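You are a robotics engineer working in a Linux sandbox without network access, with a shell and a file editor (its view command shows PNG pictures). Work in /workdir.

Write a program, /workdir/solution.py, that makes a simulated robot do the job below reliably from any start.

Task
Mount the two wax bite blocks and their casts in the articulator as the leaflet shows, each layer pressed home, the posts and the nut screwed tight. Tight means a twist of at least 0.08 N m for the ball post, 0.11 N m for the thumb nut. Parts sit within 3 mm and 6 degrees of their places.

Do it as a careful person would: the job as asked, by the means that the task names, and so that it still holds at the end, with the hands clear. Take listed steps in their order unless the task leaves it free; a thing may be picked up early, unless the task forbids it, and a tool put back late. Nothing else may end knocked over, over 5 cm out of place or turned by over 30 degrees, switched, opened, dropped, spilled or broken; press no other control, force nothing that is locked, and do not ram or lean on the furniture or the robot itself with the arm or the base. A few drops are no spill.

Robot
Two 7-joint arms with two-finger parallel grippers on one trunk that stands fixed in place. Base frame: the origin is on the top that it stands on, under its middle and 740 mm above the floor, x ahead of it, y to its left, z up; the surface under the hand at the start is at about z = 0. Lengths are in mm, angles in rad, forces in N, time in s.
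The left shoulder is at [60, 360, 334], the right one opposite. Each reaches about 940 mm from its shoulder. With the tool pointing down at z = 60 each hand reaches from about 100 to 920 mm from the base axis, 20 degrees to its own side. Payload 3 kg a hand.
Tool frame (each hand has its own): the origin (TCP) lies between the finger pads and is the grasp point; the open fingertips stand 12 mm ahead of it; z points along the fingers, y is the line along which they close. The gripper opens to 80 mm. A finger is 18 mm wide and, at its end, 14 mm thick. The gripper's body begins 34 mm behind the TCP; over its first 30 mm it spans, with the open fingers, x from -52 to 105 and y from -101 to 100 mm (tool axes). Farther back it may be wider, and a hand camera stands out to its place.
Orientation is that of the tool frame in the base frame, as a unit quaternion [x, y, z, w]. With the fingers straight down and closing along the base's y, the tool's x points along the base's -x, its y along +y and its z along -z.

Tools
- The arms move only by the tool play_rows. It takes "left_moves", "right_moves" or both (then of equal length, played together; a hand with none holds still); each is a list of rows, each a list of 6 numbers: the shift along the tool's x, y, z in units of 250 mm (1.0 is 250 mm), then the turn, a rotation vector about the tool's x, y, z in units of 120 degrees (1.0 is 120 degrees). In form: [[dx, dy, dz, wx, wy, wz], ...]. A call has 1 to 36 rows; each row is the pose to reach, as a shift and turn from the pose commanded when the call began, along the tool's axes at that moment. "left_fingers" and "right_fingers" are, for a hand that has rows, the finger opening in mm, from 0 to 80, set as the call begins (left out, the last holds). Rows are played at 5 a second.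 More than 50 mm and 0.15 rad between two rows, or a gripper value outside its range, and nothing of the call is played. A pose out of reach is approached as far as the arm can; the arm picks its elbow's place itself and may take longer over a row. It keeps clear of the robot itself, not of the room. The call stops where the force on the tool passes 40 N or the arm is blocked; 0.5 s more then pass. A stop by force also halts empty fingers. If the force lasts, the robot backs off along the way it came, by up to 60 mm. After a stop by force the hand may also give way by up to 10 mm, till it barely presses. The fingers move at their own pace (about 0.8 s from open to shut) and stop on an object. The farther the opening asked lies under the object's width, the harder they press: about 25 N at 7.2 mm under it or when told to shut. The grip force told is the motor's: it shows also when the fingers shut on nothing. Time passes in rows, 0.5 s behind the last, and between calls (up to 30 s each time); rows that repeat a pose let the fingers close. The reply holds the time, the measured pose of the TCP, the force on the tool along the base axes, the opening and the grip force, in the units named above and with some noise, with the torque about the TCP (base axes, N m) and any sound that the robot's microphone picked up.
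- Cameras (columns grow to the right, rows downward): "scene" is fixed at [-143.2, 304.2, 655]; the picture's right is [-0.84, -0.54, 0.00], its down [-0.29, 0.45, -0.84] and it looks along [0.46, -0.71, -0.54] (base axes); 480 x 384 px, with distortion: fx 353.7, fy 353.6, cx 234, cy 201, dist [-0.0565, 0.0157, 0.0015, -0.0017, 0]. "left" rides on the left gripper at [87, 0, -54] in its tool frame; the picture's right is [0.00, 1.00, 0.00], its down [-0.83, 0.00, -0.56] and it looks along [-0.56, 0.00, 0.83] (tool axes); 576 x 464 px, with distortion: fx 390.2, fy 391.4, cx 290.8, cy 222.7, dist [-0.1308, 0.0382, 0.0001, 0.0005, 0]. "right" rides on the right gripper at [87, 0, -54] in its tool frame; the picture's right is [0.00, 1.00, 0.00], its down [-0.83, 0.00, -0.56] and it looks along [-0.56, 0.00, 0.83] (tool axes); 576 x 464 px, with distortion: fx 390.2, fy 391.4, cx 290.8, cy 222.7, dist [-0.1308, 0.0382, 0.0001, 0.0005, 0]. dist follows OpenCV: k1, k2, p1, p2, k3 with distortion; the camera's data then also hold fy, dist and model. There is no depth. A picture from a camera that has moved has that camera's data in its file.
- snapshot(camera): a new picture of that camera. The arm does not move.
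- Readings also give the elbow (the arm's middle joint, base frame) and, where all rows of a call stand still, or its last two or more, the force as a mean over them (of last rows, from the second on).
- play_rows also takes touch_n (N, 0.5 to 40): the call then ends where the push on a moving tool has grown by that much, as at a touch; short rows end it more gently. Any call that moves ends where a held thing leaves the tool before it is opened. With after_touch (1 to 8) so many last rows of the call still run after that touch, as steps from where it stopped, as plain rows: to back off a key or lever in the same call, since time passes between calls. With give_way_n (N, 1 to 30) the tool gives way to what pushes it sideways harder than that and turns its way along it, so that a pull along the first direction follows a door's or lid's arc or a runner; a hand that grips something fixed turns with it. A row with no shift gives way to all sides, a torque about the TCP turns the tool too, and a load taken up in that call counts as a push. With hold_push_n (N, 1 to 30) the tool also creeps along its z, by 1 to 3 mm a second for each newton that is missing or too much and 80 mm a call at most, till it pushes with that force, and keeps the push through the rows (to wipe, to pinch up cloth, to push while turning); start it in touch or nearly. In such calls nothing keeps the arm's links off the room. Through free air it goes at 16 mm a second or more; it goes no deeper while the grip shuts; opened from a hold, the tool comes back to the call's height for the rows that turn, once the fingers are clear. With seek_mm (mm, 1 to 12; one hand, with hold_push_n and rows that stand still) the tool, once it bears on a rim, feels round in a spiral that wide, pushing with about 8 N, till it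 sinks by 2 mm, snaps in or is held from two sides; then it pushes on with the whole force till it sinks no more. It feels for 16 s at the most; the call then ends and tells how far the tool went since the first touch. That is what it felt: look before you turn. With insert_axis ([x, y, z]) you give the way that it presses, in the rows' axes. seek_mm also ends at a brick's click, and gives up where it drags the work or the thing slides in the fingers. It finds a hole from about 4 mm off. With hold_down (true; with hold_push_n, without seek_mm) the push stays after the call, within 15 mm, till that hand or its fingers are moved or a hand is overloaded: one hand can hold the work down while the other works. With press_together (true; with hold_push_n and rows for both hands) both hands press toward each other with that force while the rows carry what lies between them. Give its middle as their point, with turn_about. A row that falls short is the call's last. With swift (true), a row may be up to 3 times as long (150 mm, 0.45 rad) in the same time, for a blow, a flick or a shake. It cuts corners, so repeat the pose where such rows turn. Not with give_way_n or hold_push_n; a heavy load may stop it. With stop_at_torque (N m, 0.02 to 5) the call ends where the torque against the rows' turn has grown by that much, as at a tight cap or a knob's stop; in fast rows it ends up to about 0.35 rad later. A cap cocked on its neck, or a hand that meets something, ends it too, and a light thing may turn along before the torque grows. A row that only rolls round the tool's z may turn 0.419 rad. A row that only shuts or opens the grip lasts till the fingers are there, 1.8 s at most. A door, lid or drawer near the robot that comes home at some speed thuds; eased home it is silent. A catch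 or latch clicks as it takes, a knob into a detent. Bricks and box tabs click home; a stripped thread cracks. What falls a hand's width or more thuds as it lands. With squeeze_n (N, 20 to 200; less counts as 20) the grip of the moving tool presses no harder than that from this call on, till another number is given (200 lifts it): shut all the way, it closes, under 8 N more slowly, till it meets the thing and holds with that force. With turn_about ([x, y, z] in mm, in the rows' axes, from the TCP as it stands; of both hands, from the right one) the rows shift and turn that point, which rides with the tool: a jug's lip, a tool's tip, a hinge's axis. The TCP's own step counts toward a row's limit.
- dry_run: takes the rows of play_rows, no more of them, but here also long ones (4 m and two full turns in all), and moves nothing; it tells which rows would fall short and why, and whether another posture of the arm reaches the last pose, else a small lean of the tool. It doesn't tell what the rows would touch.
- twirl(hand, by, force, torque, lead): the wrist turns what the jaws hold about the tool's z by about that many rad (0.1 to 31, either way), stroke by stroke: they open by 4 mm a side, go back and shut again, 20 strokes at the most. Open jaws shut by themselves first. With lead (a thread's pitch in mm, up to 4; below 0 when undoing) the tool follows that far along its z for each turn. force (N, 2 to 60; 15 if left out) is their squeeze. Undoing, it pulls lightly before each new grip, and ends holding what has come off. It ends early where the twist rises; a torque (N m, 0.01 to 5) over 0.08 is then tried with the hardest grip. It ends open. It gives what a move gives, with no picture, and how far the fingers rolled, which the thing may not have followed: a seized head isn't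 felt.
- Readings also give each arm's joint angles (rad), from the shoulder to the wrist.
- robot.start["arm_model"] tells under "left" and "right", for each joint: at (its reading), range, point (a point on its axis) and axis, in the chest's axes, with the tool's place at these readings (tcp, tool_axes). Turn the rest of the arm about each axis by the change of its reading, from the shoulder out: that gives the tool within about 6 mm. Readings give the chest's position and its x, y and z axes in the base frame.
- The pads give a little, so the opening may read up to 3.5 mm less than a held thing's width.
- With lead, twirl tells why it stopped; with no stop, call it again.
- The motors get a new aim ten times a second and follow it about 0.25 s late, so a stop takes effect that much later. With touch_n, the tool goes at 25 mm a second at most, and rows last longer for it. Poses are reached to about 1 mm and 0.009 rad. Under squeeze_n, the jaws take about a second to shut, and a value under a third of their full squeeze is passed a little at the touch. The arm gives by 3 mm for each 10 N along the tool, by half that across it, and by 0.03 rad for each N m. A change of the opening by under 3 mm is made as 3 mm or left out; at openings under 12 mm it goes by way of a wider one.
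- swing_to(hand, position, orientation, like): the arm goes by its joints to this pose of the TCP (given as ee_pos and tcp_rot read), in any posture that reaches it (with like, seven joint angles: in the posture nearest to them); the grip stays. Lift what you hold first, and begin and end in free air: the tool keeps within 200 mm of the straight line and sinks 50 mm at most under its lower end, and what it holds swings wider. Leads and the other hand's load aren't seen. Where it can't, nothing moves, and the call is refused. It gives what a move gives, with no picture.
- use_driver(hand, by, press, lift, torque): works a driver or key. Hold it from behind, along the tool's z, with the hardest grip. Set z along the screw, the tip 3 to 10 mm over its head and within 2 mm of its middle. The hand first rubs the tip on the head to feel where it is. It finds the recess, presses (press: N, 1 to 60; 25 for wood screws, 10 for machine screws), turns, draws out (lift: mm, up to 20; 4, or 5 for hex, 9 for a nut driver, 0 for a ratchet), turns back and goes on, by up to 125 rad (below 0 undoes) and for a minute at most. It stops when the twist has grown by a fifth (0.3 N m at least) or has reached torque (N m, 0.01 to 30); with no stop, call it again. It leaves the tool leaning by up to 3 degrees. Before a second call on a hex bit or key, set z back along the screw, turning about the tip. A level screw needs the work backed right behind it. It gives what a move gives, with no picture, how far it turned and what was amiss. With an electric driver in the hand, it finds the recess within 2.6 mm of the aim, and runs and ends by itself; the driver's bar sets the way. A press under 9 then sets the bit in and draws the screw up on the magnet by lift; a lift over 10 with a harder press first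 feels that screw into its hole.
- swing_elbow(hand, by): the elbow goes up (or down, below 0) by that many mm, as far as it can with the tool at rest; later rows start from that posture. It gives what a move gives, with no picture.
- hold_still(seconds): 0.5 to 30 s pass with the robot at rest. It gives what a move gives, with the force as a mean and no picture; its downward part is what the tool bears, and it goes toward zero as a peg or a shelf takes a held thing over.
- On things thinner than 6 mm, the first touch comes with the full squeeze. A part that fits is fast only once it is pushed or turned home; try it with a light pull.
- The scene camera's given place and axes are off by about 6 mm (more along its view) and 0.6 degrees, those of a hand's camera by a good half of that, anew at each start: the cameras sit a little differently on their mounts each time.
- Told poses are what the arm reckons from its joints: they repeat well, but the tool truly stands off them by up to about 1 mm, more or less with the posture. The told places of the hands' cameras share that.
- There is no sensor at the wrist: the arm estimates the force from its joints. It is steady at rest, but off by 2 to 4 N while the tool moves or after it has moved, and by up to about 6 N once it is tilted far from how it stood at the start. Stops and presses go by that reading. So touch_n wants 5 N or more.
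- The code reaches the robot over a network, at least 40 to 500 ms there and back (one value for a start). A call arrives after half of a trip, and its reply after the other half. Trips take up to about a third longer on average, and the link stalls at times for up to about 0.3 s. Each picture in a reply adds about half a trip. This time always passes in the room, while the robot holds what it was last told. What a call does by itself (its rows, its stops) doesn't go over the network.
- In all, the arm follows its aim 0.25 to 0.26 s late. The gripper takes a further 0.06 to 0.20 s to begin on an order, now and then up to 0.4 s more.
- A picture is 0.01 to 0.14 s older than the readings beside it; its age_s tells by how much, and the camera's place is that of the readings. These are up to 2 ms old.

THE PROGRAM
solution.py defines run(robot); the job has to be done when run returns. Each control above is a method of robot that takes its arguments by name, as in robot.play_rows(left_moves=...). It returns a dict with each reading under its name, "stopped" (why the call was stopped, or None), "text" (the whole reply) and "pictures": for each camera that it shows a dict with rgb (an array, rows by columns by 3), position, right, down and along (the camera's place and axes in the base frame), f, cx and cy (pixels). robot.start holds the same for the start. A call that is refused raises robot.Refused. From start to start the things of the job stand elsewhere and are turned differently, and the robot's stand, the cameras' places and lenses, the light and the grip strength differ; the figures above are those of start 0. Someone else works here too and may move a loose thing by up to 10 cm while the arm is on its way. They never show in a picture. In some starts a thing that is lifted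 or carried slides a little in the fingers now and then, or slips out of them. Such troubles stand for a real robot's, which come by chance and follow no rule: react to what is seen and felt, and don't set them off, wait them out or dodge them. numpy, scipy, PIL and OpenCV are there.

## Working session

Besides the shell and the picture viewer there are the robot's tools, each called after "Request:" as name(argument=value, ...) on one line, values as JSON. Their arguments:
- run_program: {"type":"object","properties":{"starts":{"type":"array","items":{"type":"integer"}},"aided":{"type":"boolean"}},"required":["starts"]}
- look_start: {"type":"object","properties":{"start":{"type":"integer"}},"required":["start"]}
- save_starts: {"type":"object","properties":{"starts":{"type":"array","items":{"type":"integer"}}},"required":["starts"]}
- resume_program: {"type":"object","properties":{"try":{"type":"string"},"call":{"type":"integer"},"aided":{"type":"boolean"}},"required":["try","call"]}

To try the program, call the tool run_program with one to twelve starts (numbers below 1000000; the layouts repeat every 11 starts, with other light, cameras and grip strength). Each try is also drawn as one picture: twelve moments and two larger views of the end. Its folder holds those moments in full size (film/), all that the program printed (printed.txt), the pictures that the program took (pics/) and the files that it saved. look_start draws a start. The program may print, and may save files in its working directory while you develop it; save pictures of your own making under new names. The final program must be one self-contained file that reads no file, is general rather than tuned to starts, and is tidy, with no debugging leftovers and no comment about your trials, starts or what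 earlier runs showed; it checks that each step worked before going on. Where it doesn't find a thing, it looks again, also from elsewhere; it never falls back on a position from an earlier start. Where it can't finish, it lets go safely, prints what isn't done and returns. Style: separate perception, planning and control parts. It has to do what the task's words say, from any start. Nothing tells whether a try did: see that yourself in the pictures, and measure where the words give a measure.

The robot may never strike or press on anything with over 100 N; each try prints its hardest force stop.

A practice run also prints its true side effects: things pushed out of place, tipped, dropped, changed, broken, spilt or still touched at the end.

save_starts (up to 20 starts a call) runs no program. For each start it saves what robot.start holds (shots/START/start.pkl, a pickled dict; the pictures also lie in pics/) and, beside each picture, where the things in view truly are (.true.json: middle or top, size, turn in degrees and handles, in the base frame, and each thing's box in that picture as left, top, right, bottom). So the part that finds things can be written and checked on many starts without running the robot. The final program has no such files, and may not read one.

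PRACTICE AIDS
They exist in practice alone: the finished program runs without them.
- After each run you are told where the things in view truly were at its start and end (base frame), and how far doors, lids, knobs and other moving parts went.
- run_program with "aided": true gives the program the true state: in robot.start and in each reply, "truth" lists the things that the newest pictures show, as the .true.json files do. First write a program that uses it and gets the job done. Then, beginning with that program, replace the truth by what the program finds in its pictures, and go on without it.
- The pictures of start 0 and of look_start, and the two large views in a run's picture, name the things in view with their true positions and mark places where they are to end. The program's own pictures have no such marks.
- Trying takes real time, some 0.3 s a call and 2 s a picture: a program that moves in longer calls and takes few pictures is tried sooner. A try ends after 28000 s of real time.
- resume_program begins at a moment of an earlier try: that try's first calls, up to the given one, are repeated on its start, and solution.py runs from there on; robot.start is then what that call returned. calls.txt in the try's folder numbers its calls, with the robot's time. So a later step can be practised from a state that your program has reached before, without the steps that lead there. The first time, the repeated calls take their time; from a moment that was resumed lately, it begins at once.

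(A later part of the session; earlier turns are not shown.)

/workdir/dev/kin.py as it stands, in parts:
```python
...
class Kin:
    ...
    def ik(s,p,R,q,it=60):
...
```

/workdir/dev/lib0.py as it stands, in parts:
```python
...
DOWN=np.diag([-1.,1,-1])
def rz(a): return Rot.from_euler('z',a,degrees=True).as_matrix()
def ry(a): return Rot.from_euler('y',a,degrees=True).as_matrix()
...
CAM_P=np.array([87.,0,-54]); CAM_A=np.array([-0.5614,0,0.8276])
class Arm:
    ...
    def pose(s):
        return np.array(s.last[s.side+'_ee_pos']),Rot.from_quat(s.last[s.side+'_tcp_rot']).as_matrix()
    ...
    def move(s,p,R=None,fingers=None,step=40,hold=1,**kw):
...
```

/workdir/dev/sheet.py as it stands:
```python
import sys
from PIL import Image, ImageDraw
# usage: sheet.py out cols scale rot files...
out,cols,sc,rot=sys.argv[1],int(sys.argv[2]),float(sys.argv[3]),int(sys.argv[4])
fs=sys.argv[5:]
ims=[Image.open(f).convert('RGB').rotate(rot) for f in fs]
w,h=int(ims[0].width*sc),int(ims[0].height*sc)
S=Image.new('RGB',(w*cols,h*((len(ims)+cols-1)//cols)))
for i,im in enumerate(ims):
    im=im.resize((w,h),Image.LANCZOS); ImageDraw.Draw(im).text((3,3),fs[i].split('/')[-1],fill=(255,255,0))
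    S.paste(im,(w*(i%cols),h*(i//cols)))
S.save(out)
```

Request:
run_program(starts=[8])

```text
start 8: the program ran to its end; ended at 49 s after 35 calls; force stops 0; side effects: none; picture: runs/004_start8/film.png
truly, at the start (base frame, mm): articulator base middle [277.0, -462.0, 12.0], turned -96.0 degrees; articulator top arm middle [465.0, -457.0, 9.0], turned 2.0 degrees; incisal pin middle [405.0, -675.0, 69.0], turned -78.0 degrees; white-topped mounting plate middle [200.0, -319.0, 13.0], turned -84.0 degrees; horseshoe master cast middle [330.0, -335.0, 14.0], turned -89.0 degrees; horseshoe bite block middle [462.0, -306.0, 10.0], turned -108.0 degrees; palate bite block middle [184.0, -604.0, 10.0], turned -113.0 degrees; keyed master cast middle [324.0, -592.0, 13.0], turned -90.0 degrees; blue-topped mounting plate middle [420.0, -595.0, 19.0], turned -94.0 degrees; ball post middle [301.0, -697.0, 64.0], turned 102.0 degrees; ball post middle [354.0, -685.0, 64.0], turned 102.0 degrees; incisal table middle [167.0, -223.0, 7.0], turned 79.0 degrees; thumb nut middle [315.0, -249.0, 8.0], turned 79.0 degrees; flasking leaflet middle [642.0, 145.0, 133.0], turned -90.0 degrees; flask lid middle [490.0, -30.0, 6.0], turned -90.0 degrees; clamp spring middle [491.0, 90.0, 21.0], turned -90.0 degrees
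truly, at the end (base frame, mm): articulator base middle [277.0, -462.0, 12.0], turned -96.0 degrees; articulator top arm middle [465.0, -457.0, 9.0], turned 2.0 degrees; incisal pin middle [405.0, -675.0, 69.0], turned -78.0 degrees; white-topped mounting plate middle [200.0, -319.0, 13.0], turned -84.0 degrees; horseshoe master cast middle [330.0, -335.0, 14.0], turned -89.0 degrees; horseshoe bite block middle [462.0, -306.0, 10.0], turned -108.0 degrees; palate bite block middle [184.0, -604.0, 10.0], turned -113.0 degrees; keyed master cast middle [324.0, -592.0, 13.0], turned -90.0 degrees; blue-topped mounting plate middle [420.0, -595.0, 19.0], turned -94.0 degrees; ball post middle [301.0, -697.0, 64.0], turned 102.0 degrees; ball post middle [354.0, -685.0, 64.0], turned 102.0 degrees; incisal table middle [167.0, -223.0, 7.0], turned 79.0 degrees; thumb nut middle [315.0, -249.0, 8.0], turned 79.0 degrees; bite leaflet middle [644.0, -459.0, 133.0], turned -91.0 degrees; waxed lower denture middle [341.0, -170.0, 11.0], turned -84.0 degrees; knock-out disc middle [435.0, -170.0, 4.0], turned -90.0 degrees
every row is in reach
330 [ 363.4 -488.7  170. ] [-0.461, -0.353, 0.07, 2.934, 0.049, 0.562, -0.436] [34.0, -341.0, 658.9] None
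every row is in reach
300 [ 335.9 -477.   170.1] [-0.452, -0.464, 0.068, 3.028, 0.056, 0.574, -0.429] [0.9, -325.0, 653.0] None
every row is in reach
280 [ 317.1 -469.2  170. ] [-1.08, -0.745, 0.923, 3.032, 0.841, 0.813, -0.963] [34.1, -172.1, 599.9] None
every row is in reach
270 [ 308.6 -464.8  169.9] [-1.196, -0.946, 1.096, 3.035, 1.033, 0.997, -1.086] [41.9, -115.0, 548.9] None
every row is in reach
260 [ 300.1 -461.3  169.9] [-1.314, -1.276, 1.267, 3.03, 1.23, 1.314, -1.197] [61.0, -55.0, 450.0] None
right hand would fall short: row 1 (row 1: joint 4 at its end (1 is at the shoulder); short by 7.0 mm and 0.0 rad; no clear posture reaches the last pose from here; it does with the tool turned by [-0.262, 0.0, 0.0] rad about the base axes)
250 [ 295.6 -460.9  169.5] [-1.363, -1.511, 1.346, 3.033, 1.34, 1.534, -1.262] [73.9, -36.1, 371.2] None
back [ 400.5 -400.6  250.7] [-1.419, -1.435, 1.173, 2.698, 1.15, 1.62, -1.004] [88.0, -43.0, 409.1] None
back [ 399.8 -400.   350.2] [-1.471, -1.393, 0.93, 2.548, 0.934, 1.752, -0.998] [95.8, -53.0, 437.9] None
([225, -360, 260], 45) [ 224.5 -359.5  259.5] [-1.234, -1.429, 1.218, 2.744, 0.543, 2.053, -1.03] [30.9, -42.9, 406.9] None
([225, -360, 150], 45) [ 226.1 -359.9  150. ] [-1.237, -1.251, 1.536, 2.826, 0.829, 1.787, -0.883] [39.9, -50.1, 435.9] None
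([290, -360, 150], 30) [ 289.9 -360.2  150.6] [-1.26, -1.286, 1.468, 2.787, 0.972, 1.677, -0.873] [46.0, -47.7, 431.1] None
([190, -320, 80], 35) [ 190.  -319.9   79.4] [-0.941, -0.972, 1.649, 3.023, 1.136, 1.433, -0.637] [-28.9, -97.9, 507.0] None
back [ 399.1 -401.6  249.5] [-1.208, -1.052, 1.079, 2.745, 0.932, 1.269, -0.838] [37.1, -96.1, 524.1] None
```

```bash
cd /workdir/runs/004_start8/pics; python3 ../../../dev/sheet.py /tmp/a.png 3 1 180 $(ls 0*_left.png | tail -3); python3 ../../../dev/sheet.py /tmp/b.png 3 1 0 $(ls 0*_scene.png | tail -5); python3 -c "
from PIL import Image
a=Image.open('/tmp/a.png');b=Image.open('/tmp/b.png')
S=Image.new('RGB',(a.width,a.height+b.height));S.paste(a,(0,0));S.paste(b,(0,a.height));S.save('/tmp/a.png')"
```

```text
(no output)
```

View /tmp/a.png

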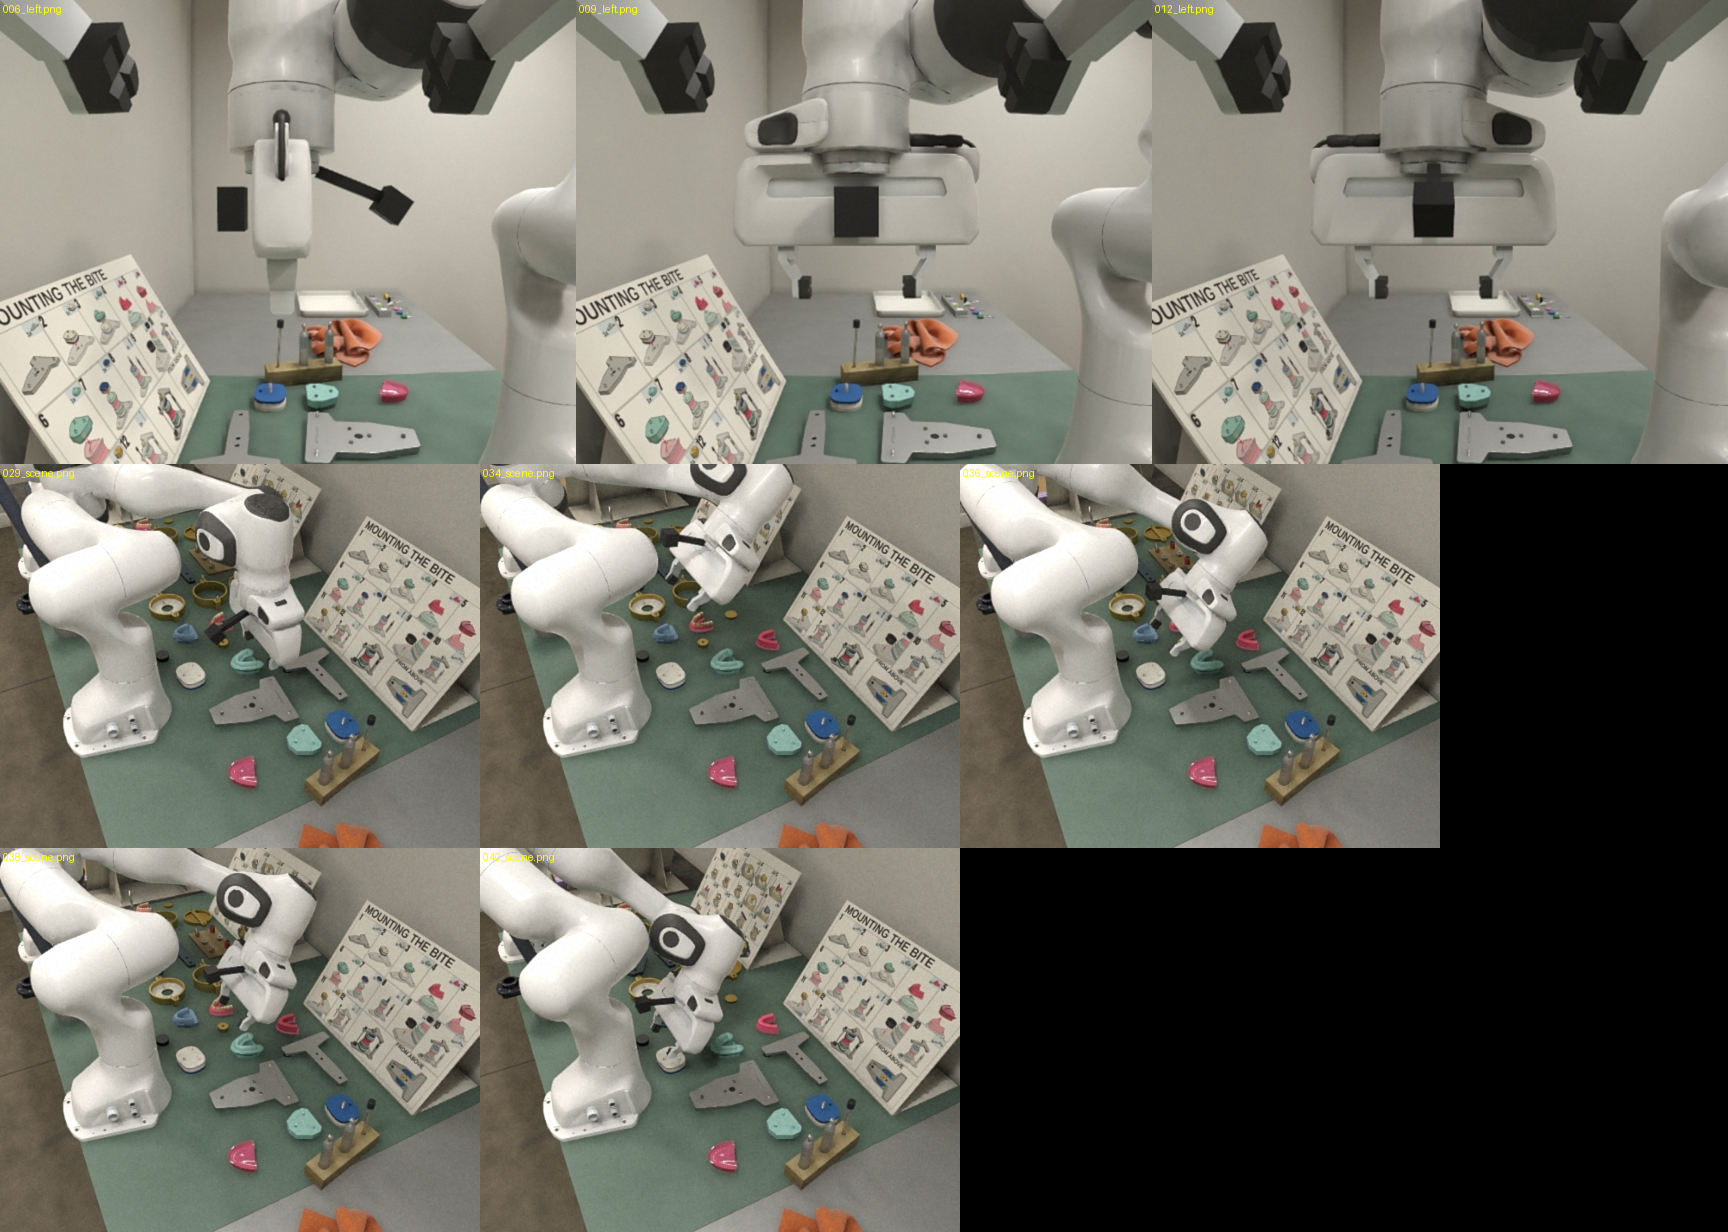

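```bash
cd /workdir; cat > dev/e3.py <<'E'
import sys; sys.path.insert(0,'/workdir/dev')
from lib0 import *
from kin import *
np.set_printoptions(precision=2,suppress=True,linewidth=200)
def boxpts(x,y,z,st=12):
    g=[np.linspace(a,b,max(2,int((b-a)/st)+1)) for a,b in (x,y,z)]
    return np.stack(np.meshgrid(*g),-1).reshape(-1,3)
HAND=np.vstack([boxpts((-11,11),(40,66),(-34,12)),boxpts((-11,11),(-66,-40),(-34,12)),boxpts((-26,26),(-102,102),(-112,-34)),boxpts((-54,-26),(-20,20),(-90,-48)),
  boxpts((70,118),(-18,18),(-95,-42)),boxpts((-50,50),(-50,95),(-300,-110),20)])
def clear(p,R,things):
    P=HAND@R.T+p
    if P[:,2].min()<42: return False
    lf=(np.abs(P[:,1]+160)<260)|(np.abs(P[:,1]-445)<260)
    if ((P[:,0]>520+0.55*P[:,2])&(P[:,2]<300)&lf).any(): return False
    if P[:,0].max()>740: return False
    for t in things:
        if 'size' in t and t['foot_top_z'][1]>30 and 'leaflet' not in t['name']:
            r=max(t['size'][:2])/2+12
            if ((np.hypot(*(P[:,:2]-t['centre'][:2]).T)<r)&(P[:,2]<t['foot_top_z'][1]+12)).any(): return False
    if ((P[:,1]<-480)&(P[:,2]<90)).any(): return False
    if (np.hypot(P[:,0]-60,P[:,1]+360)<110).any(): return False
    if ((P[:,1]>200)&(P[:,2]<220)).any(): return False
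    return True
def run(robot):
    import json
    things={}
    for c in('scene','left','right'):
        for t in json.load(open('/workdir/shots/3/pics/000_%s.true.json'%c))['things']: things[(t['name'],tuple(t['centre']))]=t
    things=list(things.values())
    arms={s:Arm(robot,s) for s in('left','right')}
    kins={s:Kin(robot.start,s) for s in arms}
    log=[]
    def snap(a,tag):
        o=a.snap(); pic=o['pictures'][a.side]
        log.append(dict(tag=tag,side=a.side,pic=pic,p=np.array(o[a.side+'_ee_pos']),R=Rot.from_quat(o[a.side+'_tcp_rot']).as_matrix(),w=o[a.side+'_width'],q=o[a.side+'_joint angles']))
    def goto(a,p,R):
        p0,R0=a.pose()
        ok=all(clear(p0+(p-p0)*s,R0@Rot.from_rotvec(Rot.from_matrix(R0.T@R).as_rotvec()*s).as_matrix(),things) for s in np.linspace(0,1,10)[1:])
        if not ok:
            a.move([min(p0[0],440),p0[1],max(p0[2],p[2],220)],R0); a.move([min(p[0],440),p[1],max(p0[2],p[2],220)],R)
        a.move(p,R)
    def view(a,tag,c,az,el,d):
        R=rz(az)@ry(el-56)@DOWN
        p=np.array(c,float)-R@CAM_A*d-R@CAM_P
        if not clear(p,R,things): return
        k=kins[a.side]; q=np.array(a.last[a.side+'_joint angles'])
        p0,R0=a.pose(); w=Rot.from_matrix(R0.T@R).as_rotvec()
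        for s in np.linspace(0,1,8)[1:]:
            q=k.ik(p0+(p-p0)*s,R0@Rot.from_rotvec(w*s).as_matrix(),q)
            if q is None: return
        if np.minimum(q-k.rng[:,0],k.rng[:,1]-q).min()<0.05: return
        goto(a,p,R); snap(a,tag)
    arms['right'].move([300,-650,350],DOWN)
    plan={'left':['white-topped mounting plate','horseshoe master cast','horseshoe bite block','thumb nut','incisal table','articulator base','articulator top arm','palate bite block'],
          'right':['articulator top arm','keyed master cast','blue-topped mounting plate','palate bite block','ball post','incisal pin']}
    for side in('left','right'):
        a=arms[side]; a.last=arms['left'].last if side=='right' else arms['right'].last
        home=np.array([400,0 if side=='left' else -300,300.])
        a.move(home,DOWN); qh=a.last[side+'_joint angles']
        for az,el,d,y,z in ((0,35,260,-160,130),(0,35,180,-100,150),(25,35,240,-160,130),(-25,35,240,-160,130),(0,55,240,-160,130),(40,55,240,-160,130),(-40,55,240,-160,130),(0,20,250,-160,130),(0,35,200,-220,100),(20,45,300,-160,100),(-20,45,300,-160,100),(70,70,300,-160,100),(-70,70,300,-160,100)):
            view(a,'leaflet',[550+0.55*z,y,z],az,el,d)
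        a.move([400,home[1],330],DOWN)
        a.move([400,home[1],400],ry(-50)@DOWN)
        for w in(80,60,40,20,5,80):
            a.move(a.pose()[0],fingers=w,hold=5); snap(a,'fingers')
        a.move(home,DOWN)
        for name in plan[side]:
            t=[t for t in things if t['name']==name][-1]
            big=max(t['size'])>100
            az0=-45 if side=='left' else 0
            for el,azs in((90,range(-135,136,90)),(58,range(135,-136,-45)),(30,range(-135,136,45))):
                for az in azs:
                    view(a,name,t['centre'],az+az0,el,200 if big else (135 if el>30 else 150))
            p,R=a.pose(); a.move([min(p[0],440),p[1],280],R); a.move(home,rz(az0)@DOWN); a.move(home,DOWN)
            a.last=robot.swing_to(hand=side,position=list(home),orientation=[0,1,0,0],like=qh)
            print(side,name,sum(l['tag']==name for l in log))
        a.move([400,300 if side=='left' else -500,400],DOWN)
    pickle.dump(log,open('log.pkl','wb'))
E
cp dev/e3.py solution.py
```

```text
(no output)
```

Request:
run_program(starts=[3])

```text
start 3: the program crashed; ended at 7 s after 4 calls; force stops 0; side effects: none; picture: runs/005_start3/film.png
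truly, at the start (base frame, mm): articulator base middle [302.0, -163.0, 12.0], turned -96.0 degrees; articulator top arm middle [475.0, -162.0, 9.0], turned 0.0 degrees; incisal pin middle [346.0, -383.0, 69.0], turned -81.0 degrees; white-topped mounting plate middle [158.0, -108.0, 13.0], turned -81.0 degrees; horseshoe master cast middle [320.0, -16.0, 14.0], turned -98.0 degrees; horseshoe bite block middle [461.0, -2.0, 10.0], turned -78.0 degrees; palate bite block middle [212.0, -298.0, 10.0], turned -100.0 degrees; keyed master cast middle [343.0, -299.0, 13.0], turned -88.0 degrees; blue-topped mounting plate middle [477.0, -305.0, 19.0], turned -71.0 degrees; ball post middle [241.0, -399.0, 64.0], turned 99.0 degrees; ball post middle [295.0, -390.0, 64.0], turned 99.0 degrees; incisal table middle [138.0, 9.0, 7.0], turned 115.0 degrees; thumb nut middle [430.0, 64.0, 8.0], turned 90.0 degrees; post holder middle [295.0, -390.0, 17.0], turned -81.0 degrees; bite leaflet middle [642.0, -160.0, 133.0], turned -90.0 degrees; orange towel middle [251.0, -583.0, 18.0], its own corners [[272.0, -569.0, 3.0], [321.0, -685.0, 12.0], [185.0, -613.0, 6.0], [235.0, -440.0, 3.0]], 34% lying open
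truly, at the end (base frame, mm): articulator base middle [302.0, -163.0, 12.0], turned -96.0 degrees; articulator top arm middle [475.0, -162.0, 9.0], turned 0.0 degrees; incisal pin middle [346.0, -383.0, 69.0], turned -81.0 degrees; white-topped mounting plate middle [158.0, -108.0, 13.0], turned -81.0 degrees; horseshoe master cast middle [320.0, -16.0, 14.0], turned -98.0 degrees; horseshoe bite block middle [461.0, -2.0, 10.0], turned -78.0 degrees; palate bite block middle [212.0, -298.0, 10.0], turned -100.0 degrees; keyed master cast middle [343.0, -299.0, 13.0], turned -88.0 degrees; blue-topped mounting plate middle [477.0, -305.0, 19.0], turned -71.0 degrees; ball post middle [241.0, -399.0, 64.0], turned 99.0 degrees; ball post middle [295.0, -390.0, 64.0], turned 99.0 degrees; incisal table middle [138.0, 9.0, 7.0], turned 115.0 degrees; thumb nut middle [430.0, 64.0, 8.0], turned 90.0 degrees; bite leaflet middle [642.0, -160.0, 133.0], turned -90.0 degrees; orange towel middle [251.0, -583.0, 18.0], its own corners [[272.0, -569.0, 3.0], [321.0, -685.0, 12.0], [185.0, -613.0, 6.0], [235.0, -440.0, 3.0]], 34% lying open; knock-out disc middle [435.0, 130.0, 4.0], turned -90.0 degrees
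Traceback (most recent call last):
  File "solution.py", line 61, in run
    view(a,'leaflet',[550+0.55*z,y,z],az,el,d)
    ~~~~^^^^^^^^^^^^^^^^^^^^^^^^^^^^^^^^^^^^^^
  File "solution.py", line 52, in view
    goto(a,p,R); snap(a,tag)
                 ~~~~^^^^^^^
  File "solution.py", line 35, in snap
    log.append(dict(tag=tag,side=a.side,pic=pic,p=np.array(o[a.side+'_ee_pos']),R=Rot.from_quat(o[a.side+'_tcp_rot']).as_matrix(),w=o[a.side+'_width'],q=o[a.side+'_joint angles']))
                                                           ~^^^^^^^^^^^^^^^^^^
KeyError: 'left_ee_pos'
```

```bash
cd /workdir; sed -i "s/o=a.snap(); pic=o\['pictures'\]\[a.side\]/pic=a.snap()['pictures'][a.side]; o=a.last/" dev/e3.py; cp dev/e3.py solution.py
```

```text
(no output)
```

Request:
run_program(starts=[3])

```text
start 3: the program ran to its end; ended at 594 s after 343 calls; force stops 0; side effects: none; picture: runs/006_start3/film.png
truly, at the start (base frame, mm): articulator base middle [302.0, -163.0, 12.0], turned -96.0 degrees; articulator top arm middle [475.0, -162.0, 9.0], turned 0.0 degrees; incisal pin middle [346.0, -383.0, 69.0], turned -81.0 degrees; white-topped mounting plate middle [158.0, -108.0, 13.0], turned -81.0 degrees; horseshoe master cast middle [320.0, -16.0, 14.0], turned -98.0 degrees; horseshoe bite block middle [461.0, -2.0, 10.0], turned -78.0 degrees; palate bite block middle [212.0, -298.0, 10.0], turned -100.0 degrees; keyed master cast middle [343.0, -299.0, 13.0], turned -88.0 degrees; blue-topped mounting plate middle [477.0, -305.0, 19.0], turned -71.0 degrees; ball post middle [241.0, -399.0, 64.0], turned 99.0 degrees; ball post middle [295.0, -390.0, 64.0], turned 99.0 degrees; incisal table middle [138.0, 9.0, 7.0],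 turned 115.0 degrees; thumb nut middle [430.0, 64.0, 8.0], turned 90.0 degrees; post holder middle [295.0, -390.0, 17.0], turned -81.0 degrees; bite leaflet middle [642.0, -160.0, 133.0], turned -90.0 degrees; orange towel middle [251.0, -583.0, 18.0], its own corners [[272.0, -569.0, 3.0], [321.0, -685.0, 12.0], [185.0, -613.0, 6.0], [235.0, -440.0, 3.0]], 34% lying open
truly, at the end (base frame, mm): articulator base middle [302.0, -163.0, 12.0], turned -96.0 degrees; articulator top arm middle [475.0, -162.0, 9.0], turned 0.0 degrees; incisal pin middle [346.0, -383.0, 69.0], turned -81.0 degrees; white-topped mounting plate middle [158.0, -108.0, 13.0], turned -81.0 degrees; horseshoe master cast middle [320.0, -16.0, 14.0], turned -98.0 degrees; horseshoe bite block middle [461.0, -2.0, 10.0], turned -78.0 degrees; palate bite block middle [212.0, -298.0, 10.0], turned -100.0 degrees; keyed master cast middle [343.0, -299.0, 13.0], turned -88.0 degrees; blue-topped mounting plate middle [477.0, -305.0, 19.0], turned -71.0 degrees; ball post middle [241.0, -399.0, 64.0], turned 99.0 degrees; ball post middle [295.0, -390.0, 64.0], turned 99.0 degrees; incisal table middle [138.0, 9.0, 7.0], turned 115.0 degrees; thumb nut middle [430.0, 64.0, 8.0], turned 90.0 degrees; flask ring middle [372.0, 255.0, 23.0], turned -93.0 degrees; flask lid middle [490.0, 270.0, 6.0], turned -90.0 degrees; post holder middle [295.0, -390.0, 17.0], turned -81.0 degrees
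left white-topped mounting plate 10
left horseshoe master cast 10
left horseshoe bite block 11
left thumb nut 9
left incisal table 9
left articulator base 13
left articulator top arm 9
left palate bite block 1
right articulator top arm 18
right keyed master cast 0
right blue-topped mounting plate 7
right palate bite block 1
right ball post 4
right incisal pin 5
```

```bash
cd /workdir; cat > dev/show.py <<'E'
import pickle,sys,numpy as np,cv2
from PIL import Image
def crop(l,c,size):
    p=l['pic']; d=np.array(c)-p['position']; z=d@p['along']
    u=d@p['right']/z*p['f']+p['cx']; v=d@p['down']/z*p['f']+p['cy']; r=size/2/z*p['f']
    s=380/(2*r)
    M=np.array([[-s,0,190+s*u],[0,-s,190+s*v]])
    return cv2.warpAffine(p['rgb'],M,(380,380),flags=cv2.INTER_CUBIC)
def sheet(ims,cols,out):
    ims=list(ims)
    while len(ims)%cols: ims.append(np.zeros_like(ims[0]))
    Image.fromarray(np.vstack([np.hstack(ims[i:i+cols]) for i in range(0,len(ims),cols)])).save(out)
if __name__=='__main__':
    log=pickle.load(open('runs/006_start3/log.pkl','rb'))
    ims=[]
    for n,c,s in(('white-topped mounting plate',[158,-108,13],100),('horseshoe master cast',[320,-16,14],100),('horseshoe bite block',[461,-2,10],90)):
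        L=[(i,l) for i,l in enumerate(log) if l['tag']==n]
        print(n,[(i,np.round(l['pic']['along'],1).tolist()) for i,l in L])
        ims+=[crop(l,c,s) for i,l in (L[:1]+L[-4:])]
    sheet(ims,5,'/tmp/a.png')
E
python3 dev/show.py
```

```text
white-topped mounting plate [(18, [0.5, 0.0, -0.8]), (19, [0.4, -0.4, -0.8]), (20, [0.0, -0.5, -0.8]), (21, [-0.4, -0.4, -0.8]), (22, [-0.5, 0.0, -0.8]), (23, [-0.9, 0.0, -0.5]), (24, [-0.6, -0.6, -0.5]), (25, [0.0, -0.9, -0.5]), (26, [0.6, -0.6, -0.5]), (27, [0.9, -0.1, -0.5])]
horseshoe master cast [(28, [0.4, 0.4, -0.8]), (29, [0.5, -0.0, -0.8]), (30, [0.4, -0.4, -0.8]), (31, [0.0, -0.5, -0.8]), (32, [-0.4, -0.4, -0.8]), (33, [-0.5, 0.0, -0.8]), (34, [-0.9, 0.0, -0.5]), (35, [-0.6, -0.6, -0.5]), (36, [0.0, -0.9, -0.5]), (37, [-0.0, 0.9, -0.5])]
horseshoe bite block [(38, [0.4, 0.4, -0.8]), (39, [0.5, 0.0, -0.8]), (40, [0.4, -0.4, -0.8]), (41, [0.0, -0.5, -0.8]), (42, [-0.4, -0.4, -0.8]), (43, [-0.5, -0.0, -0.8]), (44, [0.0, -0.9, -0.5]), (45, [0.6, -0.6, -0.5]), (46, [0.9, -0.0, -0.5]), (47, [0.6, 0.6, -0.5]), (48, [0.0, 0.9, -0.5])]
```

View /tmp/a.png

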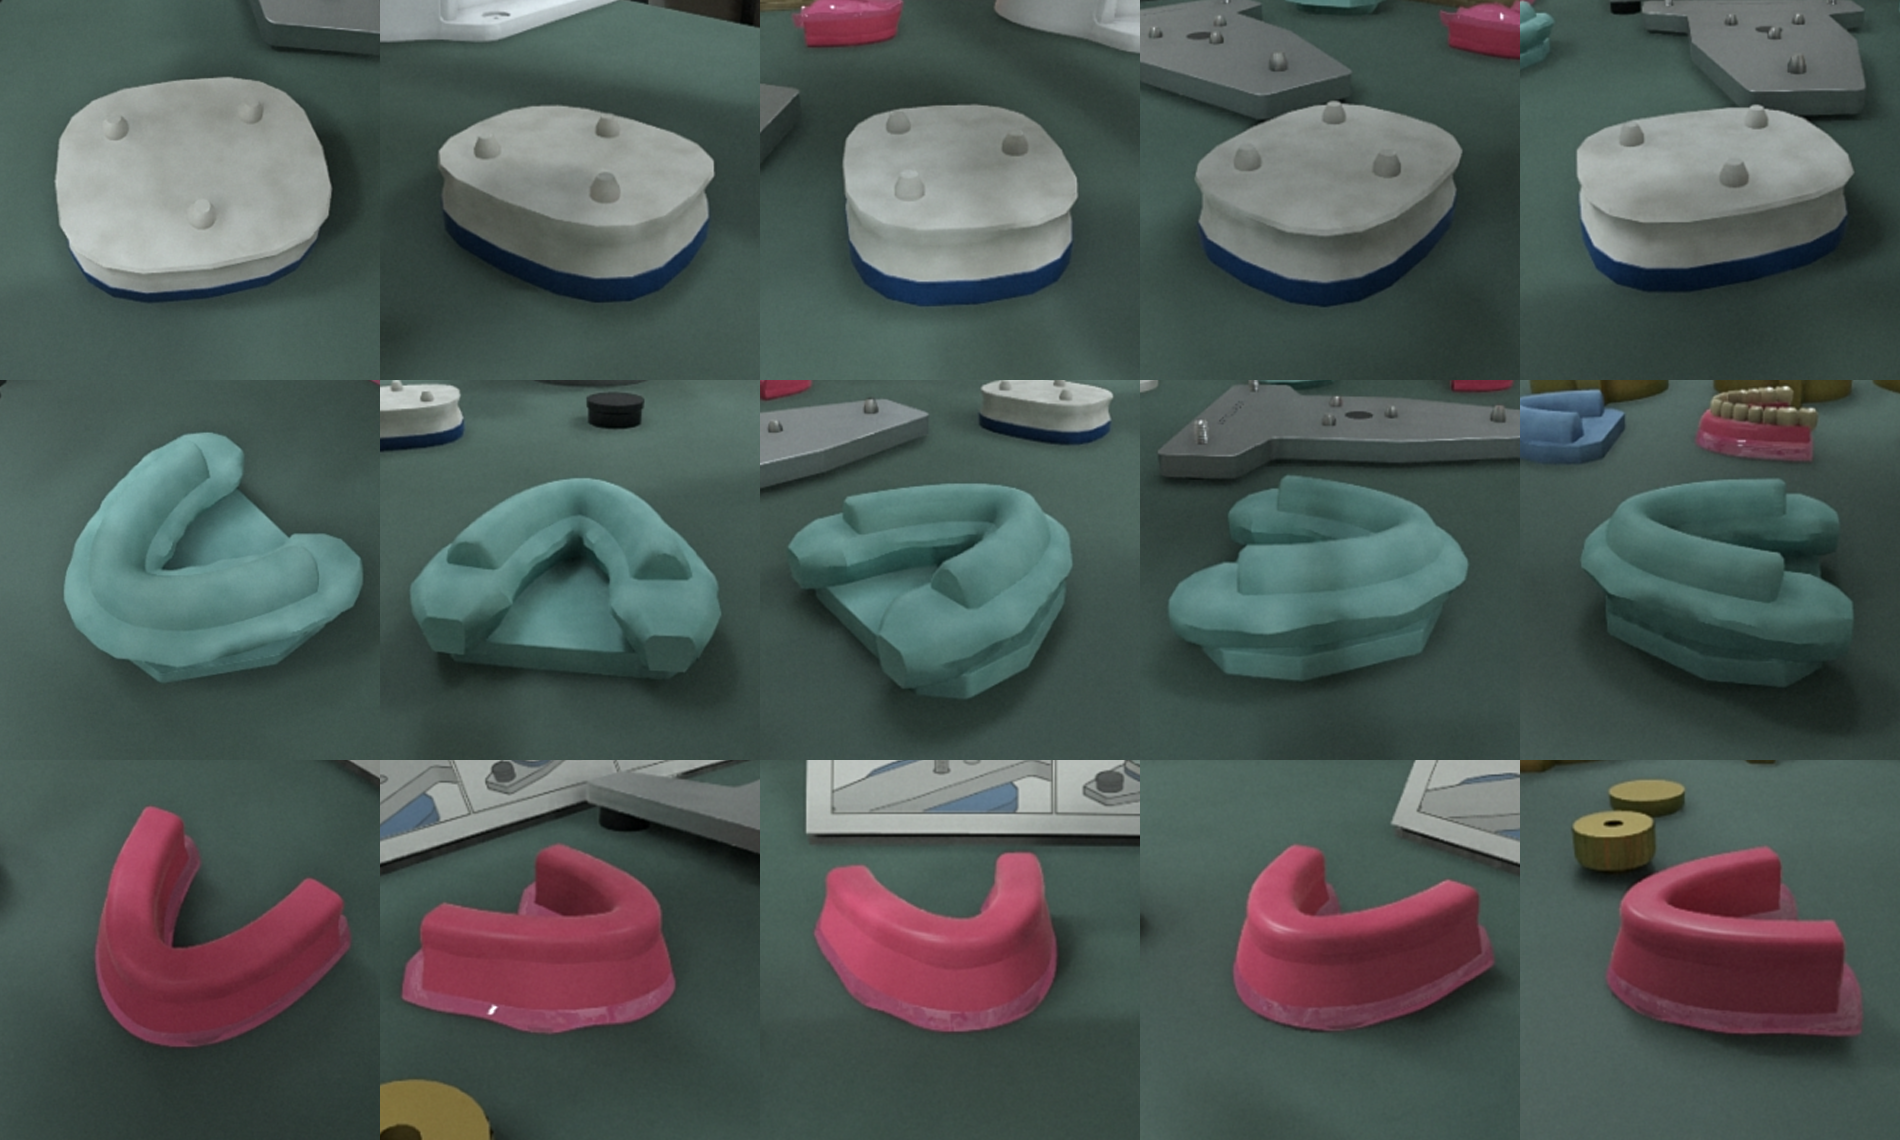

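```bash
cd /workdir; cat > dev/ba.py <<'E'
import pickle,sys,numpy as np,cv2,itertools
from scipy.spatial.transform import Rotation as Rot
from scipy.optimize import least_squares
np.set_printoptions(precision=3,suppress=True,linewidth=200)
def KD(p): return np.array([[p['f'],0,p['cx']],[0,p['fy'],p['cy']],[0,0,1]]),np.array(p['dist'],float)
def campose(p): return np.array(p['position'],float),Rot.from_matrix(np.array([p['right'],p['down'],p['along']]).T).as_matrix()
def calibrate(L,verbose=True):
    sift=cv2.SIFT_create(2500,contrastThreshold=0.02,enable_precise_upscale=True); F=[]
    for l in L:
        g=cv2.cvtColor(l['pic']['rgb'],cv2.COLOR_RGB2GRAY); m=np.full(g.shape,255,np.uint8); m[320:,:170]=0; m[320:,410:]=0
        k,d=sift.detectAndCompute(g,m); K,D=KD(l['pic'])
        F.append((cv2.undistortPointsIter(np.array([x.pt for x in k])[:,None],K,D,None,None,(3,30,1e-9))[:,0],d))
    pairs=[]
    for i,j in itertools.combinations(range(len(L)),2):
        m=cv2.BFMatcher().knnMatch(F[i][1],F[j][1],k=2); m=[a for a,b in m if a.distance<0.7*b.distance]
        if len(m)<25: continue
        a=F[i][0][[x.queryIdx for x in m]]; b=F[j][0][[x.trainIdx for x in m]]
        H,inl=cv2.findHomography(a,b,cv2.RANSAC,0.8/390)
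        inl=inl.ravel()>0
        if inl.sum()>20: pairs.append((i,j,a[inl][:150],b[inl][:150]))
    C=[campose(l['pic']) for l in L]; n=len(L)
    def poses(x):
        out=[]
        for k,(t,R) in enumerate(C):
            e=x[9+6*k:15+6*k]
            out.append((t+R@x[:3]+e[:3],Rot.from_rotvec(e[3:]/1000).as_matrix()@R@Rot.from_rotvec(x[3:6]/1000).as_matrix()))
        return out
    def res(x):
        P=poses(x); nrm=np.array([1,x[6]/1000,-0.55+x[7]/1000]); r=[]
        for i,j,a,b in pairs:
            d=np.c_[a,np.ones(len(a))]@P[i][1].T; s=(550+x[8]-P[i][0]@nrm)/(d@nrm); X=P[i][0]+d*s[:,None]
            c=(X-P[j][0])@P[j][1]; r.append(((c[:,:2]/c[:,2:]-b)*390/0.5).ravel())
        e=x[9:].reshape(-1,6)
        return np.r_[np.concatenate(r),(e[:,:3]/0.3).ravel(),(e[:,3:]/1.0).ravel()]
    s=least_squares(res,np.zeros(9+6*n),loss='soft_l1',max_nfev=60)
    if verbose:
        print(len(pairs),'mount',s.x[:6],'plane',s.x[6:9],'rms px',np.median(np.abs(s.fun))*0.5*1.48)
        print('sd',np.sqrt(np.diag(np.linalg.inv(s.jac.T@s.jac)))[:6])
        print(s.x[9:].reshape(-1,6))
    return s.x[:6]
if __name__=='__main__':
    log=pickle.load(open(sys.argv[1]+'/log.pkl','rb')); cal={}
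    for side in('left','right'):
        L=[l for l in log if l['tag']=='leaflet' and l['side']==side]
        if L:
            cal[side]=calibrate(L)
            m=np.array([np.r_[l['R'].T@(l['pic']['position']-l['p']),Rot.from_matrix(l['R'].T@campose(l['pic'])[1]).as_rotvec()] for l in log if l['side']==side]); print(m.mean(0),m.std(0), (L[0]['R'].T@campose(L[0]['pic'])[1]))
    pickle.dump(cal,open(sys.argv[1]+'/cal.pkl','wb'))
E
time python3 dev/ba.py runs/006_start3; python3 - <<'E'
import pickle,sys,numpy as np,cv2
sys.path.insert(0,'/workdir/dev')
from show import *
log=pickle.load(open('/workdir/runs/006_start3/log.pkl','rb'))
L=[l for l in log if l['tag']=='fingers' and l['side']=='right']
print([l['w'] for l in L])
ims=[cv2.resize((255*(l['pic']['rgb'][290:]/255)**0.6).astype(np.uint8),None,fx=2.5,fy=2.5,interpolation=cv2.INTER_CUBIC) for l in (L[0],L[2],L[4])]
sheet(ims,1,'/tmp/a.png')
E
```

```text
64 mount [ 0.431 -3.275  0.024  0.548  0.504 -2.248] plane [  1.872 -26.225  -8.273] rms px 0.23634093178005625
sd [0.3   0.36  0.64  0.67  1.015 1.014]
[[-0.058  0.065 -0.233 -0.075  0.377  0.006]
 [-0.121  0.248  0.122 -0.307 -0.114 -0.372]
 [ 0.05  -0.051 -0.169 -0.132  0.106 -0.432]
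 [-0.151  0.024  0.184  0.021 -0.196  0.078]
 [ 0.156 -0.06  -0.068 -0.079  0.031 -0.155]
 [-0.133  0.094  0.138  0.063 -0.142 -0.318]
 [ 0.001 -0.153  0.026 -0.206 -0.169  0.478]
 [ 0.031 -0.059  0.088  0.05   1.044 -0.102]
 [ 0.127  0.096 -0.047  0.217  0.128  0.676]
 [-0.007  0.064 -0.245 -0.106 -0.431 -0.929]
 [ 0.011 -0.152 -0.086 -0.009 -0.53   0.162]
 [ 0.09  -0.087  0.291  0.15   0.897  0.611]]
[ 86.685  -0.082 -53.863  -0.468  -0.468   1.519] [0.444 0.453 0.228 0.001 0.001 0.001] [[ 0.    -0.826 -0.564]
 [ 1.     0.     0.   ]
 [-0.    -0.564  0.826]]
75 mount [ 3.012  1.657 -0.232 -1.297 -1.74  -2.577] plane [  0.74  -25.965  -7.235] rms px 0.23794319474516618
sd [0.234 0.279 0.589 0.534 0.827 0.896]
[[-0.094 -0.124  0.023 -0.169 -0.189 -0.02 ]
 [-0.005  0.079  0.184 -0.629  0.472 -0.437]
 [-0.145  0.113 -0.046  0.297  0.136 -0.139]
 [ 0.074  0.     0.055 -0.257  0.062  0.262]
 [ 0.084  0.071  0.127 -0.437 -0.183  0.003]
 [-0.159 -0.11   0.012 -0.007  0.291 -0.045]
 [ 0.058  0.108  0.089  0.184  0.034  0.404]
 [-0.001 -0.116 -0.124  0.14   0.122 -0.35 ]
 [ 0.126  0.138 -0.32  -0.    -0.155  0.038]
 [ 0.166 -0.033 -0.341  0.324 -0.194 -0.319]
 [-0.013 -0.345  0.035  0.089  0.2    0.128]
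 [ 0.004  0.107  0.026 -0.002  0.579  0.432]
 [-0.1    0.005  0.1   -0.341 -0.419 -0.33 ]]
[ 86.459  -0.246 -53.82   -0.468  -0.467   1.52 ] [0.406 0.408 0.273 0.001 0.001 0.001] [[ 0.001 -0.826 -0.564]
 [ 1.    -0.     0.001]
 [-0.001 -0.564  0.826]]
[79.9, 59.8, 40.1, 20.1, 4.1, 79.9]
real	0m12.064s
user	0m20.738s
sys	0m0.312s
```

View /tmp/a.png

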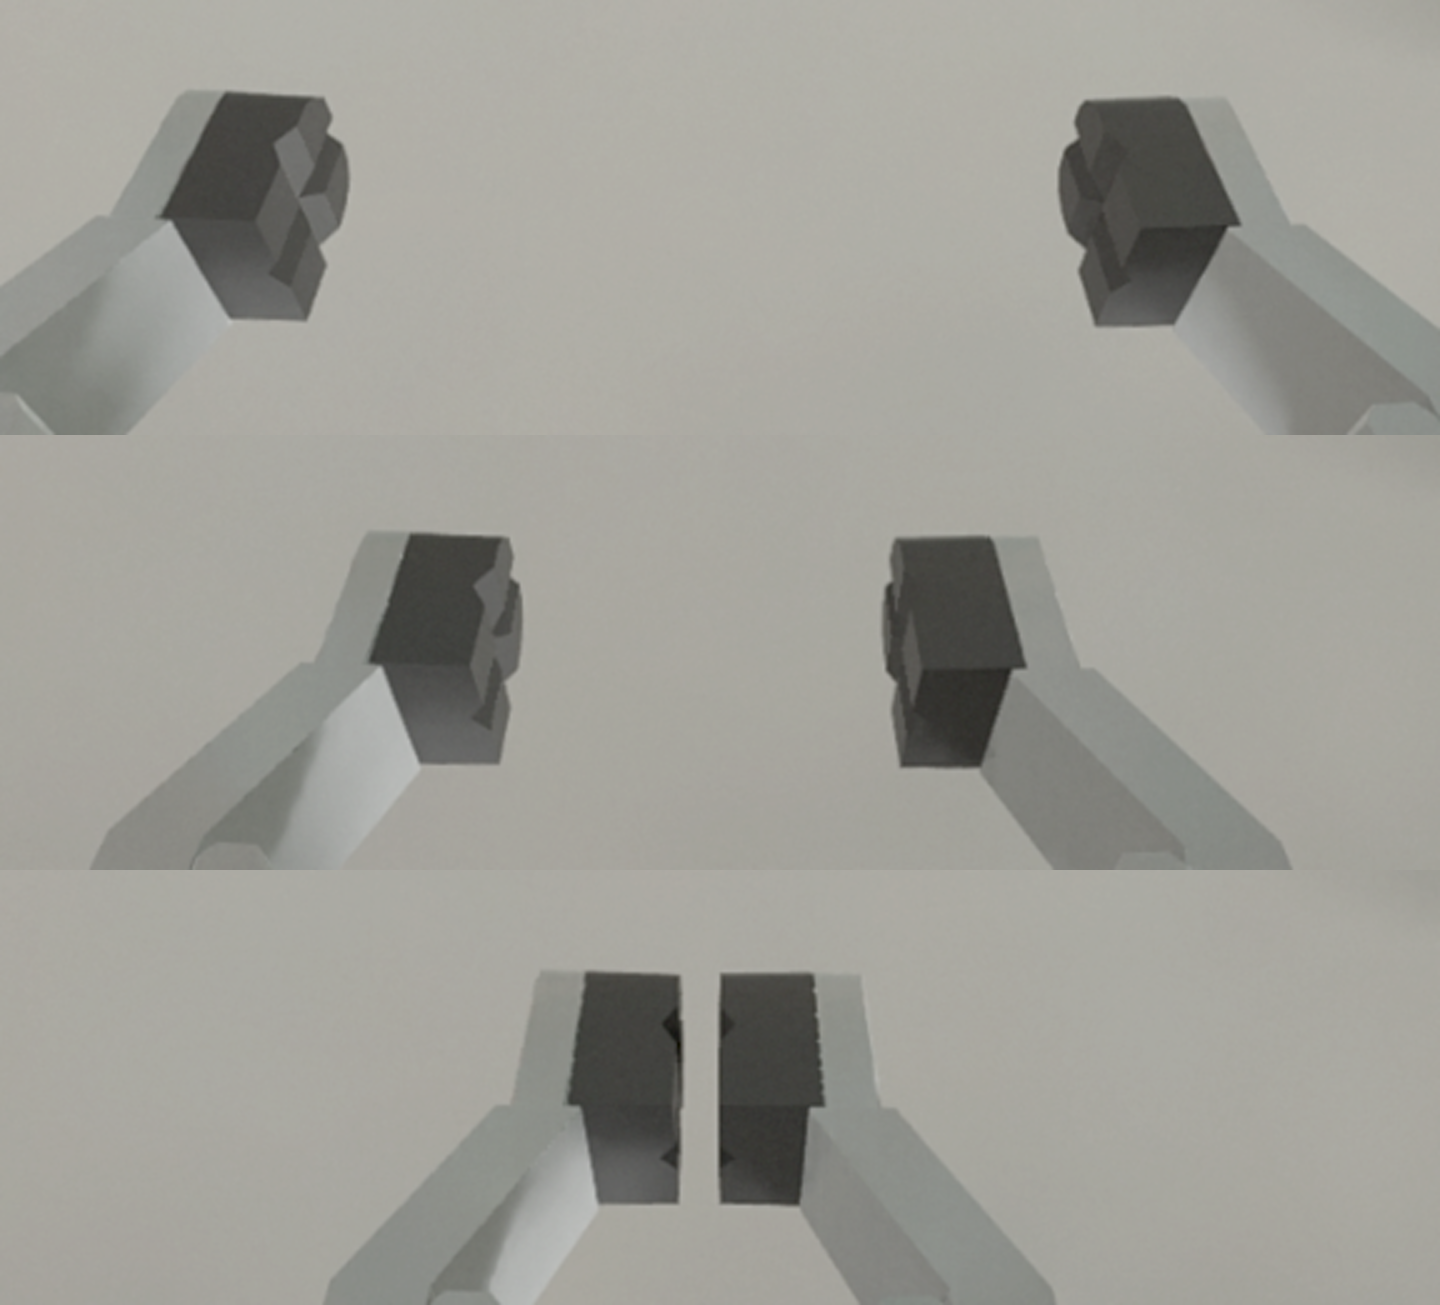

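```bash
cd /workdir; python3 - <<'E'
s=open('dev/e3.py').read()
s=s.replace("if P[:,2].min()<42: return False","if P[:,2].min()<34: return False")
s=s.replace("""            r=max(t['size'][:2])/2+12
            if ((np.hypot(*(P[:,:2]-t['centre'][:2]).T)<r)&(P[:,2]<t['foot_top_z'][1]+12)).any(): return False""",
"""            Q=np.abs((P-t['centre'])@rz(t['yaw']))-np.array(t['size'])/2
            if (Q.max(1)<10).any(): return False""")
s=s.replace("shots/3/","shots/7/")
s=s.replace("""plan={'left':['white-topped mounting plate','horseshoe master cast','horseshoe bite block','thumb nut','incisal table','articulator base','articulator top arm','palate bite block'],
          'right':['articulator top arm','keyed master cast','blue-topped mounting plate','palate bite block','ball post','incisal pin']}""",
"""plan={'left':['white-topped mounting plate','horseshoe master cast','horseshoe bite block','thumb nut','incisal table','articulator base','palate bite block'],
          'right':['horseshoe master cast','horseshoe bite block','articulator base','keyed master cast','blue-topped mounting plate','ball post','incisal pin']}""")
s=s.replace("""            for el,azs in((90,range(-135,136,90)),(58,range(135,-136,-45)),(30,range(-135,136,45))):
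                for az in azs:
                    view(a,name,t['centre'],az+az0,el,200 if big else (135 if el>30 else 150))""",
"""            sets=((88,range(-135,136,90)),(60,range(135,-136,-45)),(35,range(-135,136,45)),(18,range(135,-136,-45)))
            if name in plan['left'][:6] and side=='left': sets=(sets[0],sets[3])
            if name in plan['left'][:6] and side=='right': sets=sets[2:]
            if 'post' in name or 'pin' in name: sets=sets[2:]
            for el,azs in sets:
                for az in azs:
                    view(a,name,t['centre'],az+az0,el,210 if big else (150 if el>30 else 200))""")
s=s.replace("a.move(p,R)\n    def view","a.move(p,R,hold=2)\n    def view")
open('dev/e4.py','w').write(s)
E
cp dev/e4.py solution.py
```

```text
(no output)
```

Request:
run_program(starts=[7])

```text
start 7: the program ran to its end; ended at 486 s after 279 calls; force stops 0; side effects: none; picture: runs/007_start7/film.png
truly, at the start (base frame, mm): articulator base middle [272.0, -153.0, 12.0], turned -88.0 degrees; articulator top arm middle [475.0, -162.0, 9.0], turned 0.0 degrees; incisal pin middle [344.0, -370.0, 69.0], turned -87.0 degrees; white-topped mounting plate middle [178.0, -25.0, 13.0], turned -72.0 degrees; horseshoe master cast middle [329.0, -7.0, 14.0], turned -96.0 degrees; horseshoe bite block middle [417.0, -26.0, 10.0], turned -107.0 degrees; palate bite block middle [127.0, -206.0, 10.0], turned -66.0 degrees; keyed master cast middle [334.0, -283.0, 13.0], turned -86.0 degrees; blue-topped mounting plate middle [424.0, -332.0, 19.0], turned -103.0 degrees; ball post middle [237.0, -375.0, 64.0], turned 93.0 degrees; ball post middle [292.0, -372.0, 64.0], turned 93.0 degrees; incisal table middle [175.0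, 51.0, 7.0], turned 79.0 degrees; thumb nut middle [418.0, 82.0, 8.0], turned 111.0 degrees; bite leaflet middle [647.0, -173.0, 133.0], turned -90.0 degrees; post holder middle [292.0, -372.0, 17.0], turned -87.0 degrees; orange towel middle [251.0, -583.0, 18.0], its own corners [[272.0, -569.0, 3.0], [321.0, -685.0, 12.0], [185.0, -613.0, 6.0], [235.0, -440.0, 3.0]], 34% lying open
truly, at the end (base frame, mm): articulator base middle [272.0, -153.0, 12.0], turned -88.0 degrees; articulator top arm middle [475.0, -162.0, 9.0], turned 0.0 degrees; incisal pin middle [344.0, -370.0, 69.0], turned -87.0 degrees; white-topped mounting plate middle [178.0, -25.0, 13.0], turned -72.0 degrees; horseshoe master cast middle [329.0, -7.0, 14.0], turned -96.0 degrees; horseshoe bite block middle [417.0, -26.0, 10.0], turned -107.0 degrees; palate bite block middle [127.0, -206.0, 10.0], turned -66.0 degrees; keyed master cast middle [334.0, -283.0, 13.0], turned -86.0 degrees; blue-topped mounting plate middle [424.0, -332.0, 19.0], turned -103.0 degrees; ball post middle [237.0, -375.0, 64.0], turned 93.0 degrees; ball post middle [292.0, -372.0, 64.0], turned 93.0 degrees; incisal table middle [175.0, 51.0, 7.0], turned 79.0 degrees; thumb nut middle [418.0, 82.0, 8.0], turned 111.0 degrees; flask ring middle [372.0, 255.0, 23.0], turned -93.0 degrees; wing nut middle [439.0, 390.0, 19.0], turned -90.0 degrees; clamp spring middle [491.0, 390.0, 21.0], turned -90.0 degrees
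left white-topped mounting plate 3
left horseshoe master cast 5
left horseshoe bite block 5
left thumb nut 2
left incisal table 4
STOP stopped in row 18 (left hand): the arm was blocked (arm near the robot's body); the commanded pose is now the measured one
left articulator base 5
left palate bite block 5
right horseshoe master cast 6
right horseshoe bite block 8
right articulator base 10
right keyed master cast 5
right blue-topped mounting plate 7
right ball post 5
right incisal pin 2
```

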